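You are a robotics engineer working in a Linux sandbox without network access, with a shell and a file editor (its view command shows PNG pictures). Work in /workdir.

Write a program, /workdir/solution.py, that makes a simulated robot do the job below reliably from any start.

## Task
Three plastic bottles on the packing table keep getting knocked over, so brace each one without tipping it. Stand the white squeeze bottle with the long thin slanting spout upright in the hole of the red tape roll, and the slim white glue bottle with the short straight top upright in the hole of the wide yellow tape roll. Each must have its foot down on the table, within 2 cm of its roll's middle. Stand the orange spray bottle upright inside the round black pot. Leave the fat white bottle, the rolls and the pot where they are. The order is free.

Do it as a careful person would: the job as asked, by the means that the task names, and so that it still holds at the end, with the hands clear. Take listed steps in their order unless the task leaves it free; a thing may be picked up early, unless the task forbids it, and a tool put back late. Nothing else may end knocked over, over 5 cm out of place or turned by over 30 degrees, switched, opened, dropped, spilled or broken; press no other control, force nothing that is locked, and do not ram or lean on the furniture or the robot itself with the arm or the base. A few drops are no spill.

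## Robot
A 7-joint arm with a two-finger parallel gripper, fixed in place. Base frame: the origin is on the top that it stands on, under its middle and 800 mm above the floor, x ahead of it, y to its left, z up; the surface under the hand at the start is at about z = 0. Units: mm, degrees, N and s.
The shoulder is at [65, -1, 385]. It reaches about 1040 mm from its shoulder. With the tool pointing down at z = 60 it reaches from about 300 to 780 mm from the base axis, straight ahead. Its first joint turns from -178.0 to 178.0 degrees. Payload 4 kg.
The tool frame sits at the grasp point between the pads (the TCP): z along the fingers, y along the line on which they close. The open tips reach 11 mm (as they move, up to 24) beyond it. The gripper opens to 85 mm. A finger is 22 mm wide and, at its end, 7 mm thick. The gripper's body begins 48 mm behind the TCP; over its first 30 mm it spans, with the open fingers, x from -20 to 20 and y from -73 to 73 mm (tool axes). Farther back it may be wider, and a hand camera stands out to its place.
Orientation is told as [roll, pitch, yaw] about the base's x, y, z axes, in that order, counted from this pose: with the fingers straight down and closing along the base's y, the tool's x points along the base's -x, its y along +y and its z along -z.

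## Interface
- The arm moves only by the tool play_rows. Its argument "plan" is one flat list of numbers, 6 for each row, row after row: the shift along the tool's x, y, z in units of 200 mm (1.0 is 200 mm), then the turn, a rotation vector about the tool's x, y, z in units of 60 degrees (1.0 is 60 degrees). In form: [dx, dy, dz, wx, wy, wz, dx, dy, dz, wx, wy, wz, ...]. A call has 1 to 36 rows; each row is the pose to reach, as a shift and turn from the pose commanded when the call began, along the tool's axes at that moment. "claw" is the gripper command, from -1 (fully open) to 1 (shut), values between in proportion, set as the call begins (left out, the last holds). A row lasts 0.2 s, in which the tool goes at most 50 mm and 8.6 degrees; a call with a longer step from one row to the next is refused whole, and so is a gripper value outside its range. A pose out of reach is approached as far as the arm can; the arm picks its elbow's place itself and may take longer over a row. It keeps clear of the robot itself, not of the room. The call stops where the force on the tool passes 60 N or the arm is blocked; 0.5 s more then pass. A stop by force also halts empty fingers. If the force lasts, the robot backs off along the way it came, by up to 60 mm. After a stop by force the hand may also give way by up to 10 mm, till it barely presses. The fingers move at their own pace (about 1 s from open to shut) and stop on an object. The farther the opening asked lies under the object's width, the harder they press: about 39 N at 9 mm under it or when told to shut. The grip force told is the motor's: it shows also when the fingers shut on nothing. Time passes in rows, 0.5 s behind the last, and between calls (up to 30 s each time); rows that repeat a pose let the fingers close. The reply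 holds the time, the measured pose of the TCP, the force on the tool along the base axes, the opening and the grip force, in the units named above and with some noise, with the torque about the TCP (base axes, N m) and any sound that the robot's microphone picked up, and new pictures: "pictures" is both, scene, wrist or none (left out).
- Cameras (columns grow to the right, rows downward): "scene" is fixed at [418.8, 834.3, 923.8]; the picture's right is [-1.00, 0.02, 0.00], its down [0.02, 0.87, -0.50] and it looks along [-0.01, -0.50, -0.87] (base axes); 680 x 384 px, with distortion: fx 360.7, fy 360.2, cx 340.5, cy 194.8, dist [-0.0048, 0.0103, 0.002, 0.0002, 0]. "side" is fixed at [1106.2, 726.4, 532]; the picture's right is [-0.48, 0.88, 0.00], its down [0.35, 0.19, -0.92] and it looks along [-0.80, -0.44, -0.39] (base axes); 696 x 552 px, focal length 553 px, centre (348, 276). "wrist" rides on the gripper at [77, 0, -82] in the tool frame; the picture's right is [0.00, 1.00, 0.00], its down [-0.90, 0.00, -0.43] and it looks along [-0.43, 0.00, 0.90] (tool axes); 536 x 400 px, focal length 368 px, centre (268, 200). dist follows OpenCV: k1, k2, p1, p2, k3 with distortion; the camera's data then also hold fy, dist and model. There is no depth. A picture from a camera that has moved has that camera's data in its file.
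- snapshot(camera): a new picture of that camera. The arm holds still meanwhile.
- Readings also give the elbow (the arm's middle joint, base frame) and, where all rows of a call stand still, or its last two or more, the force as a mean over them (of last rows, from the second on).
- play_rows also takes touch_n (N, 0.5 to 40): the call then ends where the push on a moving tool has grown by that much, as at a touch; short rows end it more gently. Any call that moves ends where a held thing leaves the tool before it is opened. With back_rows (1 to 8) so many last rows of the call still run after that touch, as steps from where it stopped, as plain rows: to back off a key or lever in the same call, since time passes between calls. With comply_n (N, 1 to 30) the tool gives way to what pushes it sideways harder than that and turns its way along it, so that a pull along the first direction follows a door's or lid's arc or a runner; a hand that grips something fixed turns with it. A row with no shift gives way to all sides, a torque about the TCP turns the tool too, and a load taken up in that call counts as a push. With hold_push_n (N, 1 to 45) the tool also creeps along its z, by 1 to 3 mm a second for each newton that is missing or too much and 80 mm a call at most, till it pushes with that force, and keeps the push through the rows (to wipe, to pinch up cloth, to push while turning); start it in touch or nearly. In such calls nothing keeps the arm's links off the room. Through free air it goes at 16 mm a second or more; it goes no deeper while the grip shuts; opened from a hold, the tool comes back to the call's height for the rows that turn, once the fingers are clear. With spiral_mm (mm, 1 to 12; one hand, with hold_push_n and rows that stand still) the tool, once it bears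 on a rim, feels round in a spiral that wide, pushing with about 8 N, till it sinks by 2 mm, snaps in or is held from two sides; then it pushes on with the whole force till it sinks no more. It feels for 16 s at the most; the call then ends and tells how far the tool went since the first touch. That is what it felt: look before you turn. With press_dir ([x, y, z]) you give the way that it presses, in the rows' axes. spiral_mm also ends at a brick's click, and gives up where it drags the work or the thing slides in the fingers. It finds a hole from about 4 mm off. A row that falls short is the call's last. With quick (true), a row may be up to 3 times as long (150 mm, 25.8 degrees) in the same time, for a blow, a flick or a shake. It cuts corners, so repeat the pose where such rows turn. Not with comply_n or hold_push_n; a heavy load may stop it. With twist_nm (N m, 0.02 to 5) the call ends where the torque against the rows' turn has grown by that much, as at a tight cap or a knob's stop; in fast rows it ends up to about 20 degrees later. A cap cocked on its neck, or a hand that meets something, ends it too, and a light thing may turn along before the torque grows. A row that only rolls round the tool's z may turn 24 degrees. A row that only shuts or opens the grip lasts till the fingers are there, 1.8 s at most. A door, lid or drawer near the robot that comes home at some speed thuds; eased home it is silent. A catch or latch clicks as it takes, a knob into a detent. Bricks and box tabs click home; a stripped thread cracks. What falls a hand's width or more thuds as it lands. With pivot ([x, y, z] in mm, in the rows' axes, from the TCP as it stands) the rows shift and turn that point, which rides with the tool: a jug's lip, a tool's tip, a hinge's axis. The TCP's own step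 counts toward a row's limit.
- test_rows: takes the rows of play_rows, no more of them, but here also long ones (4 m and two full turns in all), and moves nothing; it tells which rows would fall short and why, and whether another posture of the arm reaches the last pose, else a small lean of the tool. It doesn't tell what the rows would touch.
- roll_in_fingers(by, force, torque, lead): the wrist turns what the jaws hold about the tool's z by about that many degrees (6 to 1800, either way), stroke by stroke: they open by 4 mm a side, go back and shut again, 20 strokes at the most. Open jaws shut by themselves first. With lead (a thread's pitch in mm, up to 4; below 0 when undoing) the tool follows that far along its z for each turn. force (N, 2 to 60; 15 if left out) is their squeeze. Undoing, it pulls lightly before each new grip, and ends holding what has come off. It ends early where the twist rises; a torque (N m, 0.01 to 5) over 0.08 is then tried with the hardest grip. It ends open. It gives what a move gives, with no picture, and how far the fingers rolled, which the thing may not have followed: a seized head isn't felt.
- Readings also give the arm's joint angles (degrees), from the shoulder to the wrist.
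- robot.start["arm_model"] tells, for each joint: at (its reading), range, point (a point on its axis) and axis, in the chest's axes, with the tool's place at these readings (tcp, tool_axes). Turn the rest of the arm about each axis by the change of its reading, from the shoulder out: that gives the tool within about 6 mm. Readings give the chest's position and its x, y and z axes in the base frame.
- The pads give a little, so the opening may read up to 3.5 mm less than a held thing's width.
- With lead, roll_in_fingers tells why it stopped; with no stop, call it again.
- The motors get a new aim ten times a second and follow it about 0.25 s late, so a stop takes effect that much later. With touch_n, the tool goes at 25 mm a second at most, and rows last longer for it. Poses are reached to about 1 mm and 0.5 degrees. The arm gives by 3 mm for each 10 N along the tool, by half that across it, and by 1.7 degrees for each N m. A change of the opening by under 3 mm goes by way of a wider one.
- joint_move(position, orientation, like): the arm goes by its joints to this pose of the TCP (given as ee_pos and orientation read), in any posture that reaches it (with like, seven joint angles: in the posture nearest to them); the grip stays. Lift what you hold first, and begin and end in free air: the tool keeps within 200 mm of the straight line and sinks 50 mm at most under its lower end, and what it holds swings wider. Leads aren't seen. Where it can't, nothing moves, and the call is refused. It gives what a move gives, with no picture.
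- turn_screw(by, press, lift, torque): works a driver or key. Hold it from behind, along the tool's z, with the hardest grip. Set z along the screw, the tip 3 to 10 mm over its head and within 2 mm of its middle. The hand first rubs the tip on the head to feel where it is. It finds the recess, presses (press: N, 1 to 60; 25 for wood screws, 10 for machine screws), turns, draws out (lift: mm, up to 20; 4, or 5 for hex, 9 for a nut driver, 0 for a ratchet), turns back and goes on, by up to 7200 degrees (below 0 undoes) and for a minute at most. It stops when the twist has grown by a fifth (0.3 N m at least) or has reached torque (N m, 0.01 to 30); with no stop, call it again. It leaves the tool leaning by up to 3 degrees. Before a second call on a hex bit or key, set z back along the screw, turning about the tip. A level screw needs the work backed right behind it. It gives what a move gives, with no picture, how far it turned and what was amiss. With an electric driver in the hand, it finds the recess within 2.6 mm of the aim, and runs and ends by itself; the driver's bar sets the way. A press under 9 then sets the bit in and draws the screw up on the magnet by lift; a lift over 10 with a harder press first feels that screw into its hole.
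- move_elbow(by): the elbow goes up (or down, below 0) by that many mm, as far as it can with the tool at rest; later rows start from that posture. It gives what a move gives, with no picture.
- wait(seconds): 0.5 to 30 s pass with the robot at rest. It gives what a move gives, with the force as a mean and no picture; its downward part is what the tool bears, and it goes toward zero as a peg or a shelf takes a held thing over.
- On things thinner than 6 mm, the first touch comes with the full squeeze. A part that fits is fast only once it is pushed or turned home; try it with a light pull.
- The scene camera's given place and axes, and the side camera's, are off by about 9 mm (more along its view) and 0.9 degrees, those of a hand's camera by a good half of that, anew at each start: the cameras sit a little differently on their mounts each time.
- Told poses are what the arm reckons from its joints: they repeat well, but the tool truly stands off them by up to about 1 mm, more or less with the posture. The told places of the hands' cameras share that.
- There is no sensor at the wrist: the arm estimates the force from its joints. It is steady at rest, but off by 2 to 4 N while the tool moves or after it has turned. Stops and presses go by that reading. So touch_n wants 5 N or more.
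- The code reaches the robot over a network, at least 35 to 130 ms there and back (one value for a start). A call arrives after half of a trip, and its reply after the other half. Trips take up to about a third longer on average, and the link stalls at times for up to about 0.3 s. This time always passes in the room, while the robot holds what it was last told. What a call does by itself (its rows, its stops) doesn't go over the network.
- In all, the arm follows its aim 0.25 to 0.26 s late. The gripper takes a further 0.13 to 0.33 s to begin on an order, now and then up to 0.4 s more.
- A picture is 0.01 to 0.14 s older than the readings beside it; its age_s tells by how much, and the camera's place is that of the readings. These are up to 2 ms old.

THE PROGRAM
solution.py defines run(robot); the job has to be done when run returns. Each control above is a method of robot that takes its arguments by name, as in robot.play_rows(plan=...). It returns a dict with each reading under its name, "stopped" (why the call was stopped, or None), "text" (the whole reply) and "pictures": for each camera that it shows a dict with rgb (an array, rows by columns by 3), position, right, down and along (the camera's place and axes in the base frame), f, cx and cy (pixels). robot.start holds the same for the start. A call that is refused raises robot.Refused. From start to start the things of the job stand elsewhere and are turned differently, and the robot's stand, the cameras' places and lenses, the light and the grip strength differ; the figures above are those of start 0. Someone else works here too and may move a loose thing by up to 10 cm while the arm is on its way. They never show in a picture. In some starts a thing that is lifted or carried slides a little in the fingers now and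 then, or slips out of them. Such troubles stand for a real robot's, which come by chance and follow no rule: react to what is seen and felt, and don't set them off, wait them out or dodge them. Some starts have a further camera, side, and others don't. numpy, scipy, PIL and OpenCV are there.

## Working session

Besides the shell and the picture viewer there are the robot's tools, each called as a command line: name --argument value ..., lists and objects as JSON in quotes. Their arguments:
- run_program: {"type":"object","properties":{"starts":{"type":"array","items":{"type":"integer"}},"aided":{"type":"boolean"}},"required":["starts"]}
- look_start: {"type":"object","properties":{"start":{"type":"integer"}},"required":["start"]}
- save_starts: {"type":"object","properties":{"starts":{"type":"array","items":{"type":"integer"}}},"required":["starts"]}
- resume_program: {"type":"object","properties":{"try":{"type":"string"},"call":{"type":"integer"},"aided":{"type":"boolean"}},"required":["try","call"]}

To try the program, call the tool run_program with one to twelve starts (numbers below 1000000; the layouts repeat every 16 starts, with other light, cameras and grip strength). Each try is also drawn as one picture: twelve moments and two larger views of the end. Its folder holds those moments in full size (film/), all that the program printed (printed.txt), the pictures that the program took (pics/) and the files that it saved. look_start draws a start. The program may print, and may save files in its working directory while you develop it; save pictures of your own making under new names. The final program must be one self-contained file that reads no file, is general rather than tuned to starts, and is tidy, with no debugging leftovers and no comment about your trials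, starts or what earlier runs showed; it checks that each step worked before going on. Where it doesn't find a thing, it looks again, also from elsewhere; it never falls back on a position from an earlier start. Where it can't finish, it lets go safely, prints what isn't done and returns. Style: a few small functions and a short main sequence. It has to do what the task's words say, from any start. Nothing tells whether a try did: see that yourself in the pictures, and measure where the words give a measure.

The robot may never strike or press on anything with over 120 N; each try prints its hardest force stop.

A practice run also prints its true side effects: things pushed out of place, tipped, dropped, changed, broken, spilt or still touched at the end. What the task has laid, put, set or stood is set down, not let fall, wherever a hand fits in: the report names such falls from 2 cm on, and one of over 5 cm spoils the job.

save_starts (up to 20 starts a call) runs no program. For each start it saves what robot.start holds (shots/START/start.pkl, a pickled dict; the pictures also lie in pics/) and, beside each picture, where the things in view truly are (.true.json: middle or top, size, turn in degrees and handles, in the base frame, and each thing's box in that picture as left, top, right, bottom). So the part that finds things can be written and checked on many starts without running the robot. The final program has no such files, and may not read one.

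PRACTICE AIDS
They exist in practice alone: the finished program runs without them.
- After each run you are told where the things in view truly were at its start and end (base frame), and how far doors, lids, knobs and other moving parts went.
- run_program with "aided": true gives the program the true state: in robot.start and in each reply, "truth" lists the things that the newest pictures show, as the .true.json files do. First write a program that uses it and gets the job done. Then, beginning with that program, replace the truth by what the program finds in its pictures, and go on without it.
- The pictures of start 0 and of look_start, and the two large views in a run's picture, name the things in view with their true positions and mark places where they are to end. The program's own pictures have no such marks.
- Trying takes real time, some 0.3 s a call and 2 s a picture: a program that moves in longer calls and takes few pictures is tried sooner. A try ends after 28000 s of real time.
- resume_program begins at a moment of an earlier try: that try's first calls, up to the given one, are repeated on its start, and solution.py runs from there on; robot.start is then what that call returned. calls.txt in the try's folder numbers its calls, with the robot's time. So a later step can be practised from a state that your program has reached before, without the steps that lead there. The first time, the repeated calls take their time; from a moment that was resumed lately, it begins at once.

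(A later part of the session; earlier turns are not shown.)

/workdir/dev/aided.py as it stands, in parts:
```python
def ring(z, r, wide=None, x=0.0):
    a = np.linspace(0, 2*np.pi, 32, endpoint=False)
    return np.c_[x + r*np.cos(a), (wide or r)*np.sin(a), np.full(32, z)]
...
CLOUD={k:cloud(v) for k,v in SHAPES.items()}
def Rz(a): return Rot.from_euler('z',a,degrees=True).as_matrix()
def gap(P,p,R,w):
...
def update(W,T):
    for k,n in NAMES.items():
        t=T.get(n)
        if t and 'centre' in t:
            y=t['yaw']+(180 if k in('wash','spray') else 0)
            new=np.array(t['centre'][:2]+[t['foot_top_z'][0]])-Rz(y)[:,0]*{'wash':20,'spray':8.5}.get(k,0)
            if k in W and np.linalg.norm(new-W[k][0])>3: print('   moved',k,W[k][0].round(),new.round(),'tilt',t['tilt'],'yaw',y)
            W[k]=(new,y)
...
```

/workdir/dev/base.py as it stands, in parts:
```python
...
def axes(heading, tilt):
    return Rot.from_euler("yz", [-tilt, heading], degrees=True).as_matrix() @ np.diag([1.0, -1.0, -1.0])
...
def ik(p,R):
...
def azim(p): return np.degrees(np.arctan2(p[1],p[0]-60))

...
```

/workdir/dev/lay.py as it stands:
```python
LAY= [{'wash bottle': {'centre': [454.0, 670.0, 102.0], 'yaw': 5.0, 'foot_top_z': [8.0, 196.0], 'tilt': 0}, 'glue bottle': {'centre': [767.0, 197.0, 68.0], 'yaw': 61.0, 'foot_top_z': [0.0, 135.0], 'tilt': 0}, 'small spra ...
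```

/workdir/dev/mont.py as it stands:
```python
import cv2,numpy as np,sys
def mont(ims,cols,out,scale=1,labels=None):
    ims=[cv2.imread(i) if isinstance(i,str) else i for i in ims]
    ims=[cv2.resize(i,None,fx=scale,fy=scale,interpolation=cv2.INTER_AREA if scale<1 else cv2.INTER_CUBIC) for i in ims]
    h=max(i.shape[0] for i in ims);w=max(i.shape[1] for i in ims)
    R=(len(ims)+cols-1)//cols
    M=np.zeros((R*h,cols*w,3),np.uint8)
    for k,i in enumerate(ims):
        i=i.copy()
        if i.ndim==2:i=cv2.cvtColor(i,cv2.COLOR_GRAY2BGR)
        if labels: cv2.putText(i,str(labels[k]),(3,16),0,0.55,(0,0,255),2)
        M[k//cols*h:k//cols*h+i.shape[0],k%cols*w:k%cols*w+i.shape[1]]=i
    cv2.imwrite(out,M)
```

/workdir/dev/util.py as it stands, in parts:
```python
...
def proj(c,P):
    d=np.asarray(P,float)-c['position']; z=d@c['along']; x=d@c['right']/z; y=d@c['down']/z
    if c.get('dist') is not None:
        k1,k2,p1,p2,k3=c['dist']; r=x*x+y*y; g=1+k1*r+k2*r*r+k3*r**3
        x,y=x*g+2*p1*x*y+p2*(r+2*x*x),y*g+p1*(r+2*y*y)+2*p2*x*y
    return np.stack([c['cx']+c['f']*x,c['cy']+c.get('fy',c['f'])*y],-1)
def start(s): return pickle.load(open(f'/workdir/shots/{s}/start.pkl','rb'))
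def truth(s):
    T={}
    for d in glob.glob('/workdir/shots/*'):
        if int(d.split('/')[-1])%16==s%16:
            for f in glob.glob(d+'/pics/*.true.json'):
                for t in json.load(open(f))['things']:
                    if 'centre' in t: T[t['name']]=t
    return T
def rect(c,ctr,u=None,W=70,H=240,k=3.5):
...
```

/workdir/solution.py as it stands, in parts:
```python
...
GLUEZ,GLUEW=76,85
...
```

View /workdir/v/s_008_start9.png

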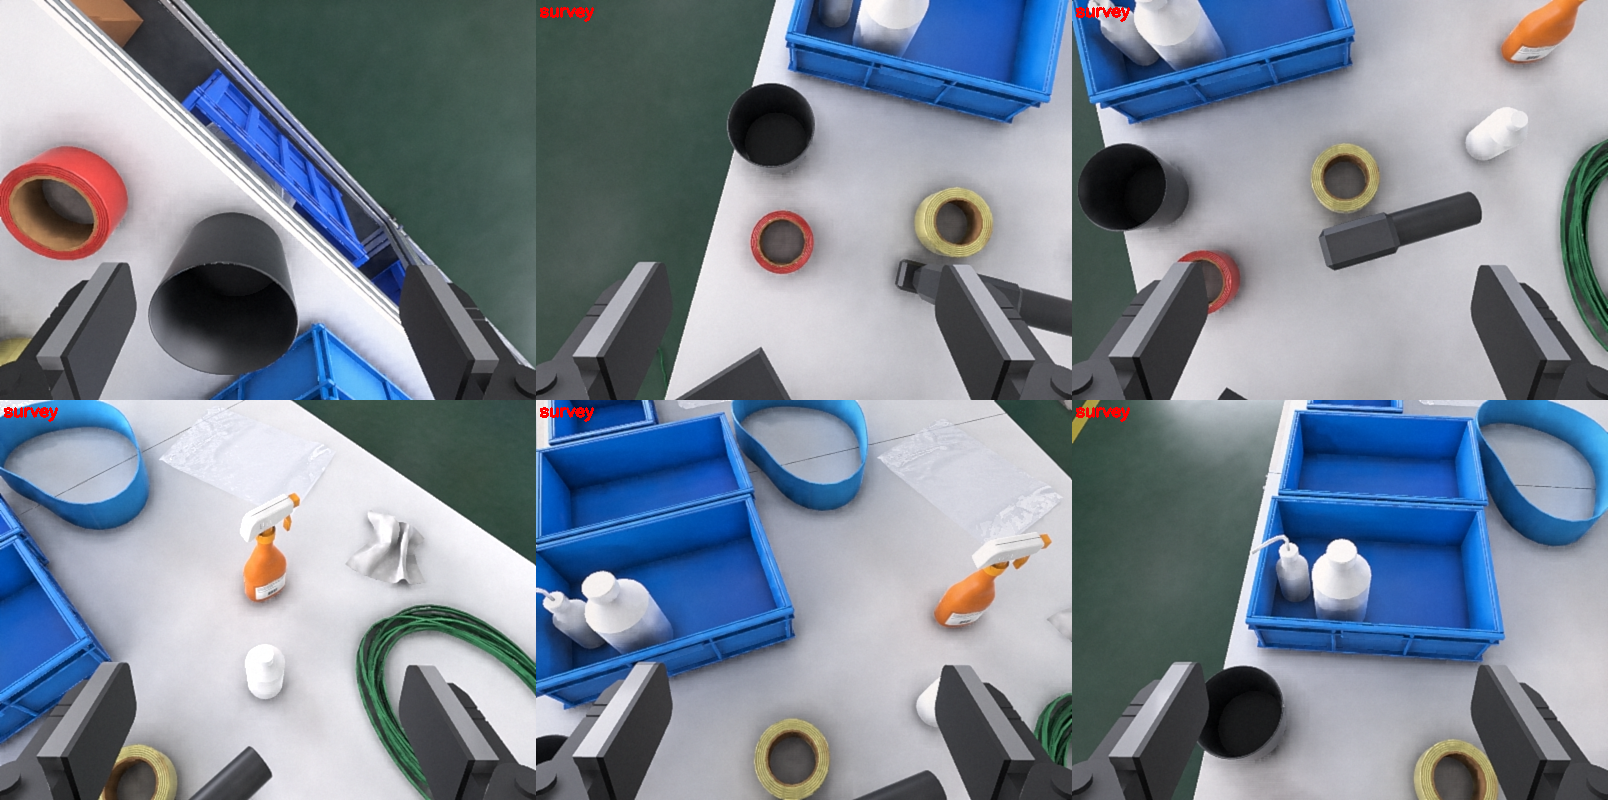

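View /workdir/v/s_008_start14.png

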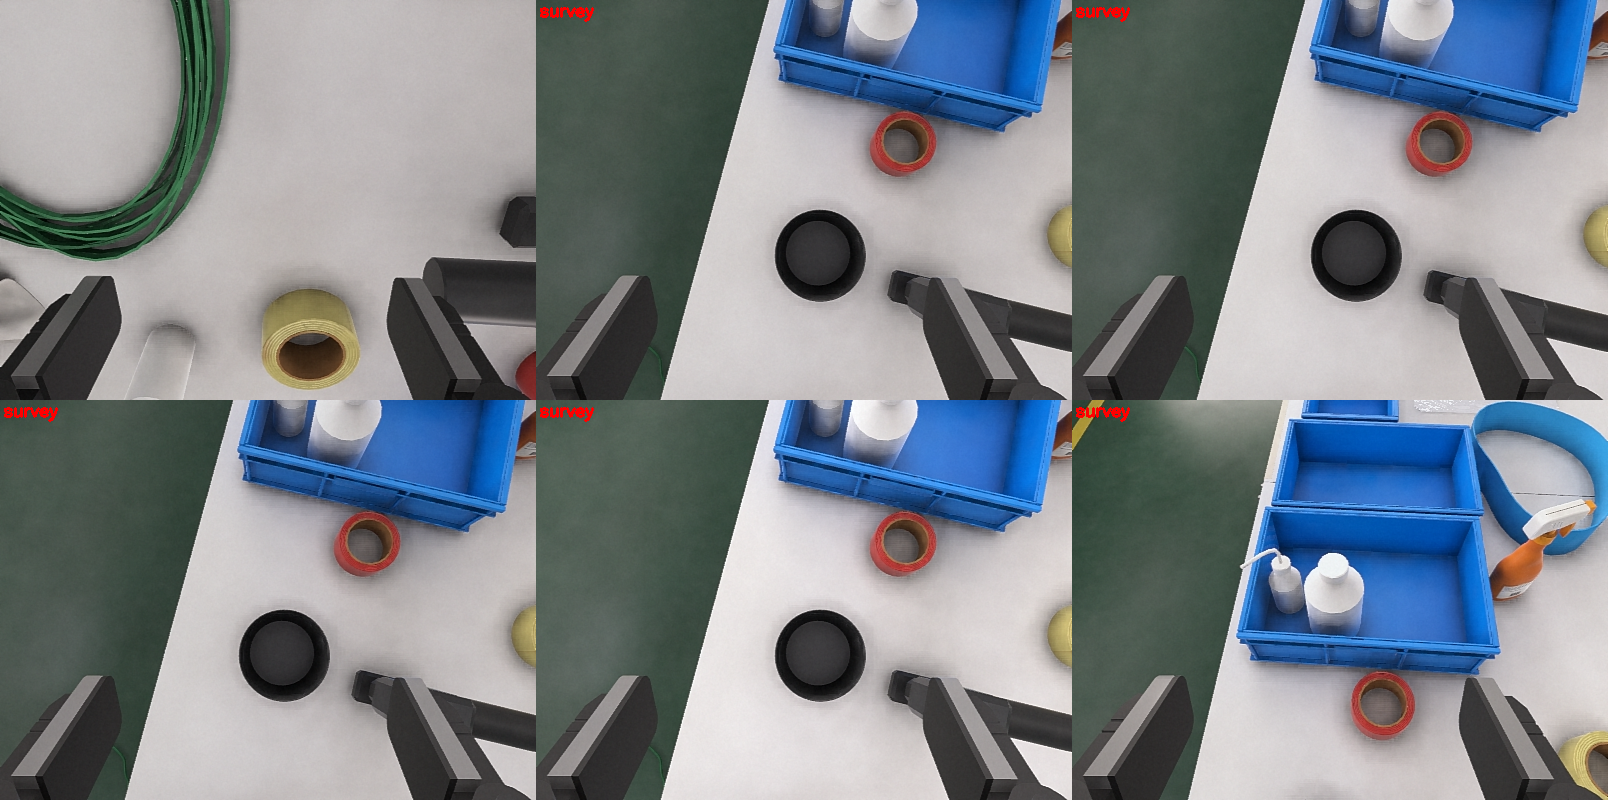

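```bash
cd /workdir/dev; cat > t2.py <<'E'
exec(open('base.py').read()); exec(open('lay.py').read()); GLUEZ,GLUEW=76,85; exec(open('aided.py').read())
def world(L):
    W={}; update(W,L); y=W['wash'][1]-185
    W['fat']=(W['wash'][0]+Rz(y)@[35,-92,0],0); W['tray']=(W['wash'][0]+Rz(y)@[109,-96,-8],y-135); return W
for i,L in enumerate(LAY):
    W=world(L)
    P={k:CLOUD[k]@Rz(y).T+p for k,(p,y) in W.items()}
    others=np.vstack([v for k,v in P.items() if k!='spray']+[np.vstack([ring(z,34)+[-63,167,0] for z in range(0,600,20)])])
    tilt=90; gz=151; dep=2; w=46
    out=[]
    site=W['spray'][0]
    for dh in range(-120,121,5):
        R=axes(azim(site)+dh,tilt); p=site+[0,0,gz]-dep*R[:,2]; back=p-70*R[:,2]
        if not all(ik(x,R) for x in (p,back,p+[0,0,150])): continue
        g=min(gap(others,x,R,w) for x in (p,(p+back)/2,back)); go=min(gap(P['spray'],x,R,w) for x in (p,p-20*R[:,2],p-45*R[:,2]))
        rel=(W['spray'][1]-azim(site)-dh+180)%360-180
        if g>15 and go>3: out.append((dh,int(rel),int(go)))
    o2=[]
    if 'pot' in W:
      site=W['pot'][0]
      for dh in range(-180,181,10):
        R=axes(azim(site)+dh,tilt); p=site+[0,0,gz+4]-dep*R[:,2]; back=p-70*R[:,2]
        if not all(ik(x,R) for x in (p,back,p+[0,0,130])): continue
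        g=min(gap(others,x,R,w) for x in (p,(p+back)/2,back))
        if g>10: o2.append(dh)
    print(i,out[::max(1,len(out)//5)],len(out),'| pot',o2)
E
python3 t2.py; python3 -c "
import pickle
s=pickle.load(open('/workdir/shots/0/start.pkl','rb')); print(s['arm_model']); print(s.keys())"
```

```text
0 [(-70, 5, 6), (-65, 0, 6), (-60, -4, 6), (-55, -9, 6), (-50, -14, 6)] 5 | pot [-110, 60]
1 [(-50, 0, 6), (-45, -4, 6), (-40, -9, 6)] 3 | pot [60, 70, 80]
2 [] 0 | pot [40, 80, 90]
3 [] 0 | pot [-110, -100, -90, 60, 70, 80, 90]
4 [(45, -10, 6), (50, -15, 6), (55, -20, 6), (60, -25, 7), (65, -30, 7), (70, -35, 6), (75, -40, 4)] 7 | pot [90, 100, 110]
5 [] 0 | pot []
6 [(20, -179, 4), (25, 175, 3)] 2 | pot [90]
7 [(50, 170, 3)] 1 | pot []
8 [(-35, -6, 6), (-30, -11, 6), (-25, -16, 6)] 3 | pot [-110, -100, -90]
9 [(-45, -12, 6), (-40, -17, 6), (-35, -22, 6), (-30, -27, 7)] 4 | pot [-80, 60, 70, 80]
10 [(45, 41, 3), (50, 36, 5), (55, 31, 6), (60, 26, 6)] 4 | pot [80, 90]
11 [] 0 | pot []
12 [] 0 | pot [-80, -70, -60, -50, -40, -30, 80]
13 [(-40, 178, 4), (-35, 173, 3)] 2 | pot [50, 90, 100]
14 [] 0 | pot [-100, -90, -80, -70, -60, -50]
15 [(-35, 59, 3), (45, -20, 6), (50, -25, 7), (55, -30, 7), (60, -35, 6), (65, -40, 4)] 6 | pot []
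{'at': [83.27, 25.06, -5.81, 93.4, 2.79, 61.7, 90.11], 'range': [[-175.0, 175.0], [-126.0, 126.0], [-175.0, 175.0], [2.0, 145.0], [-175.0, 175.0], [-117.0, 117.0], [-175.0, 175.0]], 'point': [[60.0, 0.0, -128.3], [65.3, -0.6, 0.0], [82.1, 87.1, 190.6], [86.2, 175.8, 381.4], [80.3, 359.4, 282.8], [80.3, 452.7, 232.6], [80.2, 452.6, 65.1]], 'axis': [[0.0, 0.0, 1.0], [-0.9931, 0.1172, 0.0], [-0.0496, -0.4207, -0.9058], [-0.9988, 0.0256, 0.0429], [-0.0022, -0.8803, 0.4745], [-1.0, 0.0025, 0.0], [0.0, 0.0004, 1.0]], 'slides': [False, False, False, False, False, False, False], 'tcp': [80.2, 452.6, -76.9], 'tool_axes': [[-1.0, 0.0006, 0.0], [0.0006, 1.0, -0.0004], [0.0, -0.0004, -1.0]]}
dict_keys(['stopped', 'text', 'time_s', 'ee_pos', 'orientation', 'ft_force', 'ft_torque', 'gripper_width', 'finger_force', 'joint angles', 'elbow', 'chest position', 'chest axes', 'pictures', 'arm_model'])
```

```bash
cd /workdir/dev; cat > t3.py <<'E'
from util import *
import sys
ims=[];lab=[]
for run in sorted(glob.glob('../runs/00[78]*/log.pkl')):
    L=pickle.load(open(run,'rb'))
    for l in L:
        if l['tag'] in sys.argv[2:]:
            c=l['pictures']['wrist']; ims.append(c['rgb'][...,::-1]); lab.append(run[10:-8]+' '+l['tag'])
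print(len(ims))
k=int(sys.argv[1]); mont(ims[::k][:12],4,f'../v/t3.png',.8,lab[::k])
E
python3 t3.py 1 'spray pre'; grep -h -B3 -A8 "spray slip " ../runs/008*/printed.txt | grep -v "^move" | cut -c1-150 | head -50
```

```text
17
TR up 25 30.0 2 -7 
   moved spray [847. 161.   0.] [839. 165.  12.] tilt 10 yaw 330.0
   HELD spray slip [  -1.   -0. -161.] 10 30.0 {}
TR wait 26 28.1 30 -6 
TR wait 26 28.1 29 -6 
TR wait 26 28.1 29 -6 
TR wait 26 28.1 29 -6 
   HELD spray slip2 [  -0.    0. -161.] 10 28.1 {'mean force': [1.12, -2.81, -3.59]}
grip -0.17647058823529416 50.5 0.0 [0.0, -1.9, 4.8] None
   moved spray [840. 165.  12.] [809. 154.   0.] tilt 0 yaw 321.0
--
TR sw 247 25.1 1 -2 
   moved spray [809. 154. 243.] [839. 127. -20.] tilt 60 yaw 331.0
   HELD spray slip [ 104.  -80. -417.] 60 25.1 {'heard': 'thud'}
TR wait 244 17.1 0 -0 
TR wait 244 17.1 0 -1 
TR wait 244 17.1 0 -1 
TR wait 244 17.1 0 -1 
   moved spray [839. 127. -20.] [983.  95. -15.] tilt 95 yaw 216.0
   HELD spray slip2 [ 249. -113. -409.] 95 17.1 {'mean force': [1.84, -4.35, 2.03]}
grip -0.17647058823529416 50.5 0.0 [1.9, -4.4, 2.3] None
--
TR up 65 17.2 0 -1 left
   moved spray [844.  53.   0.] [1038.    5.  -15.] tilt 95 yaw 241.0
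   HELD spray slip [ 202.  -51. -228.] 95 17.2 {'stopped in row 2': 'the held thing left the tool; the commanded pose is now the measured one'}
TR wait 65 17.2 0 -1 
TR wait 65 17.2 0 -1 
TR wait 65 17.2 0 0 
TR wait 65 17.2 0 -0 
   HELD spray slip2 [ 202.  -51. -228.] 95 17.2 {'mean force': [1.89, -0.66, -2.45]}
grip -0.17647058823529416 50.4 0.1 [1.4, -0.3, -2.8] None
   HELD spray back [ 278.  -97. -245.] 95 50.4 {}
```

View /workdir/v/t3.png

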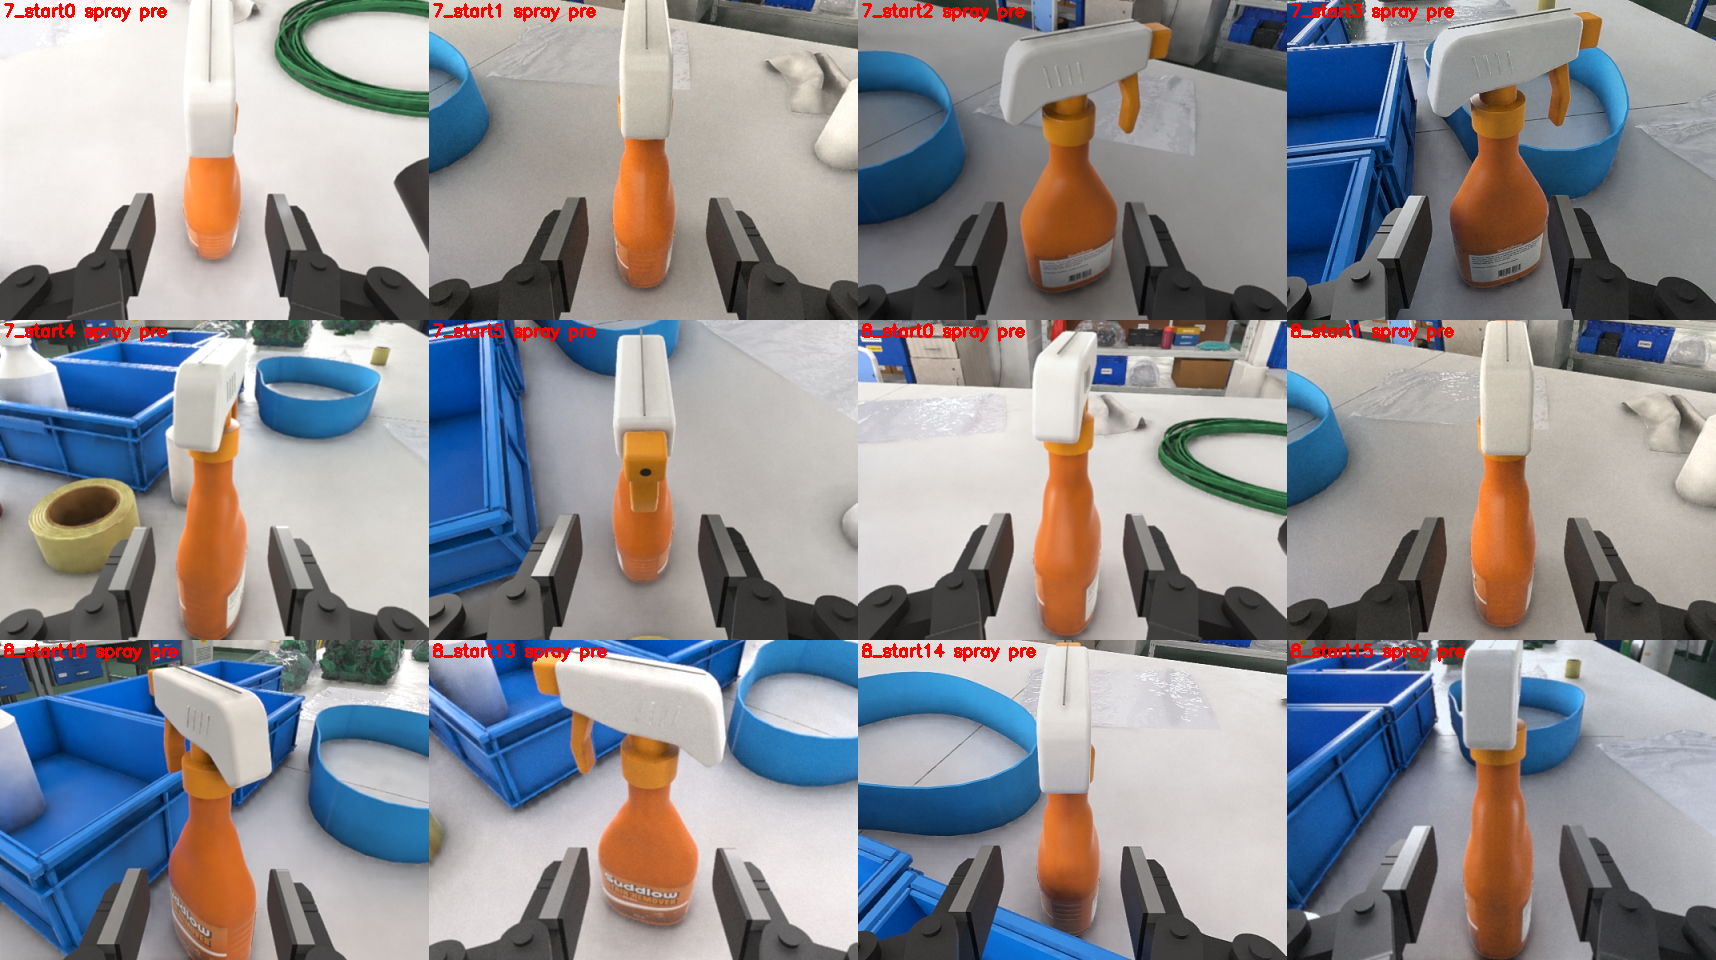

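```bash
cd /workdir/dev; cat > t4.py <<'E'
from util import *
ims=[];lab=[]
want={'wash top':2,'wash slip2':3,'wash pre':1,'wash high':1,'wash back':1,'glue pre':1,'glue top':1,'glue back':1,'glue high':1}
for run in sorted(glob.glob('../runs/00[78]*/log.pkl'))[::-1]:
    L=pickle.load(open(run,'rb'))
    for l in L:
        if want.get(l['tag'],0)>0:
            want[l['tag']]-=1
            c=l['pictures']['wrist']; ims.append(c['rgb'][...,::-1]); lab.append(run[10:-8]+' '+l['tag'])
mont(ims,4,f'../v/t3.png',.8,lab)
E
python3 t4.py; grep -h "HELD wash \(over\|slip2\)\|HELD glue over" ../runs/00[78]*/printed.txt | cut -c1-70 | sort
```

```text
   HELD glue over [  0.  -3. -81.] 0 58.8 {'out of reach, approached a
   HELD glue over [  2.   4. -84.] 0 58.9 {'out of reach, approached a
   HELD glue over [  2.  -3. -91.] 0 58.7 {'out of reach, approached a
   HELD glue over [  2.  -4. -82.] 2 58.4 {'out of reach, approached a
   HELD glue over [  4.   1. -87.] 1 59.3 {'out of reach, approached a
   HELD glue over [  4.   2. -81.] 0 59.6 {'out of reach, approached a
   HELD glue over [  4.  -2. -80.] 0 58.4 {'out of reach, approached a
   HELD glue over [  4.  -4. -79.] 0 58.9 {'out of reach, approached a
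   HELD glue over [  4.  -5. -78.] 1 59.6 {'out of reach, approached a
   HELD glue over [  6.   2. -78.] 0 59.1 {'out of reach, approached a
   HELD glue over [  6.  -2. -79.] 0 59.2 {'out of reach, approached a
   HELD glue over [  6.  -3. -78.] 0 60.0 {'out of reach, approached a
   HELD glue over [  7.  -1. -83.] 0 59.6 {'out of reach, approached a
   HELD glue over [  71.  -55. -328.] 0 0.0 {'out of reach, approached
   HELD glue over [ -4.   3. -80.] 0 59.2 {'out of reach, approached a
   HELD glue over [ 261. -150. -330.] 0 0.0 {'out of reach, approached
   HELD glue over [ 342. -307. -332.] 0 0.0 {'out of reach, approached
   HELD wash over [   6.  -12. -132.] 0 30.4 {'out of reach, approache
   HELD wash over [   8.    8. -132.] 1 30.0 {'out of reach, approache
   HELD wash over [   8.   10. -136.] 1 30.0 {'out of reach, approache
   HELD wash over [   9.    7. -131.] 0 30.4 {'out of reach, approache
   HELD wash over [   9.  -11. -131.] 0 30.4 {'out of reach, approache
   HELD wash over [  -7.   11. -132.] 1 30.4 {'out of reach, approache
   HELD wash over [  -8.    9. -131.] 0 30.4 {'out of reach, approache
   HELD wash over [  -9.   10. -132.] 0 30.0 {'out of reach, approache
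   HELD wash over [  11.    4. -142.] 0 30.1 {'out of reach, approache
   HELD wash over [  12.    5. -131.] 1 30.1 {'out of reach, approache
   HELD wash over [  13.    9. -132.] 0 30.4 {'out of reach, approache
   HELD wash over [  13.   -0. -130.] 0 30.4 {'out of reach, approache
   HELD wash over [  13.   -1. -131.] 0 30.4 {'out of reach, approache
   HELD wash over [  25.  -10. -173.] 27 5.3 {'out of reach, approache
   HELD wash over [ -11.    3. -133.] 1 30.0 {'out of reach, approache
   HELD wash over [ -11.    5. -136.] 0 30.0 {'out of reach, approache
   HELD wash slip2 [  -6.  -10. -173.] 19 20.4 {'mean force': [0.7, -0
```

View /workdir/v/t3.png

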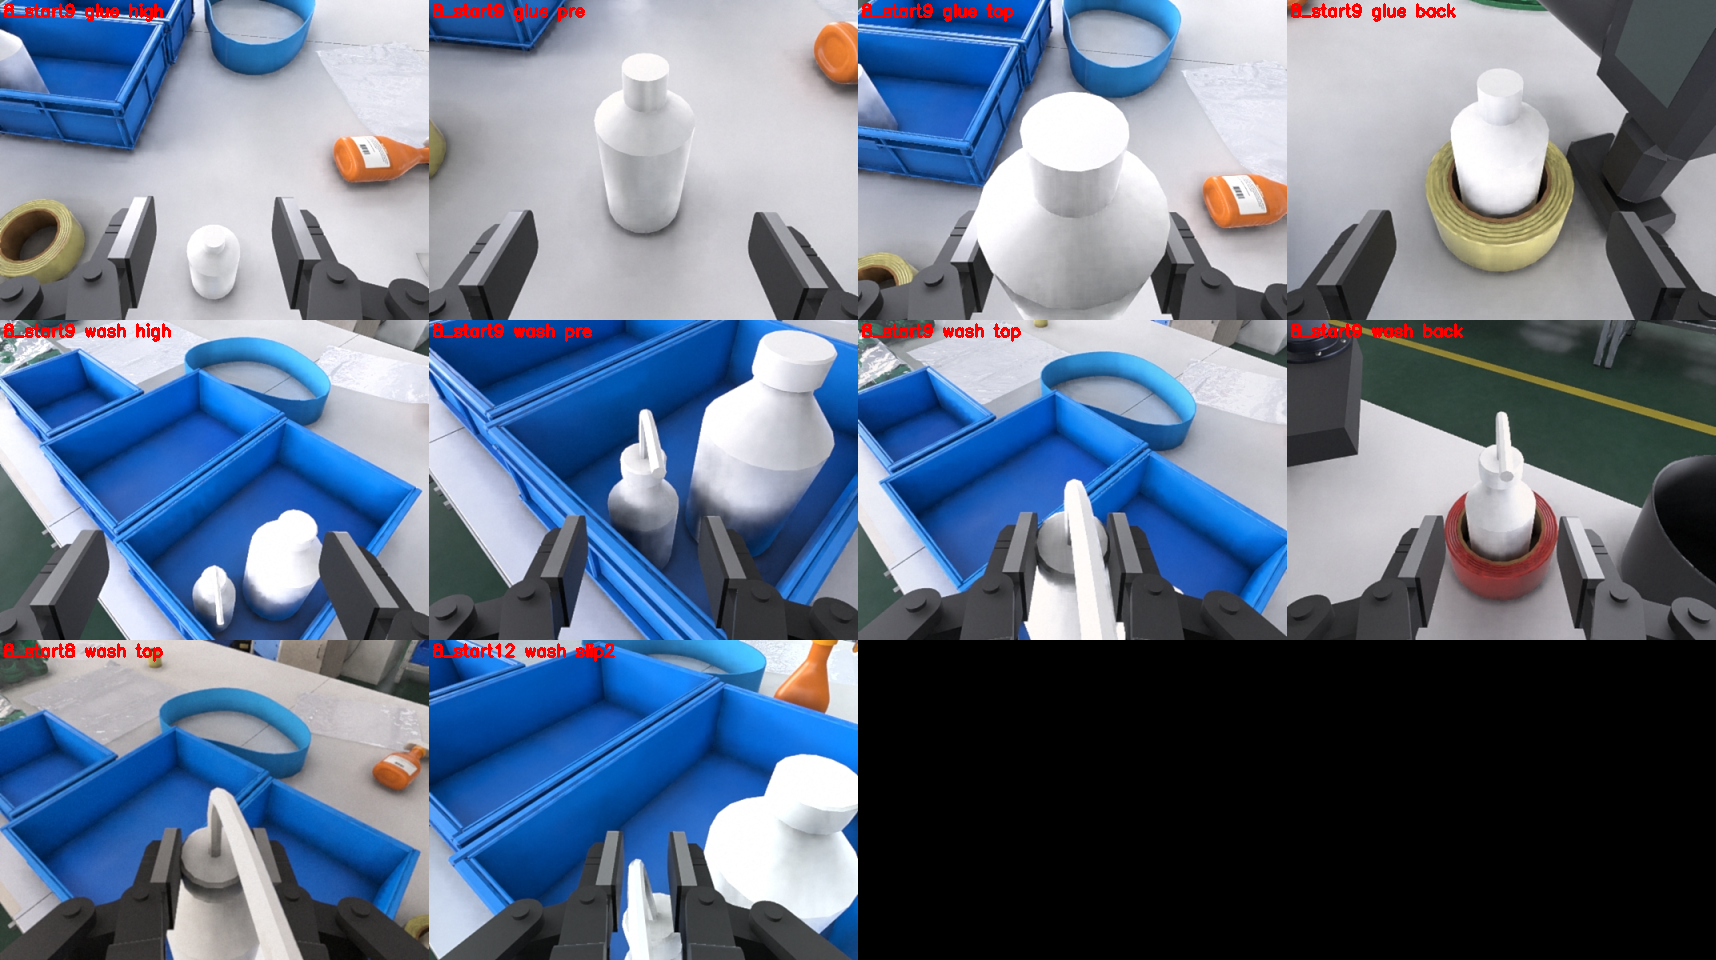

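```bash
cd /workdir/dev; cat > t5.py <<'E'
from util import *
ims=[]
for s in (0,3):
    T=truth(s); c=start(s)['pictures']['side']; ims.append(rect(c,T['hand coder']['centre'],np.array([.7071,-.7071,0]),W=130,H=230,k=2))
def plane(c,ctr,z,yaw,W=130,k=2):
    a,b=np.meshgrid(np.arange(-W*k,W*k)/k,np.arange(W*k,-W*k,-1)/k)
    y=np.radians(yaw); u=np.array([np.cos(y),np.sin(y),0]); v=np.array([-np.sin(y),np.cos(y),0])
    uv=proj(c,np.array([ctr[0],ctr[1],z])+a[...,None]*u+b[...,None]*v).astype(np.float32)-.5
    im=cv2.remap(c['rgb'][...,::-1].copy(),uv[...,0],uv[...,1],cv2.INTER_CUBIC)
    st=20 if k>1.5 else 50
    for aa in range(-W//st*st,W,st):
        for bb in range(-W//st*st,W,st): cv2.circle(im,(int((aa+W)*k),int((W-bb)*k)),1,(255,0,255) if aa and bb else (0,255,0),-1)
    return im
L=pickle.load(open('../runs/008_start9/log.pkl','rb')); T=truth(9)
ims.append(plane(L[3]['pictures']['wrist'],T['hand coder']['centre'],170,-45))
for s in (0,3,6): ims.append(plane(start(s)['pictures']['scene'],(0,0),100,0,W=260,k=1))
mont(ims,3,'../v/t3.png')
print(T.keys(), T['hand coder'])
E
python3 t5.py
```

```text
dict_keys(['wash bottle', 'packing table', 'glue bottle', 'small spray bottle', 'slop pot', 'tape roll', 'alcohol bottle', 'hand coder', 'roll of packing tape', 'sorting tray']) {'name': 'hand coder', 'centre': [439.0, 113.0, 103.0], 'size': [50.0, 222.0, 205.0], 'yaw': -135.0, 'tilt': 0, 'foot_top_z': [0.0, 205.0], 'box': [392, 147, 445, 257]}
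```

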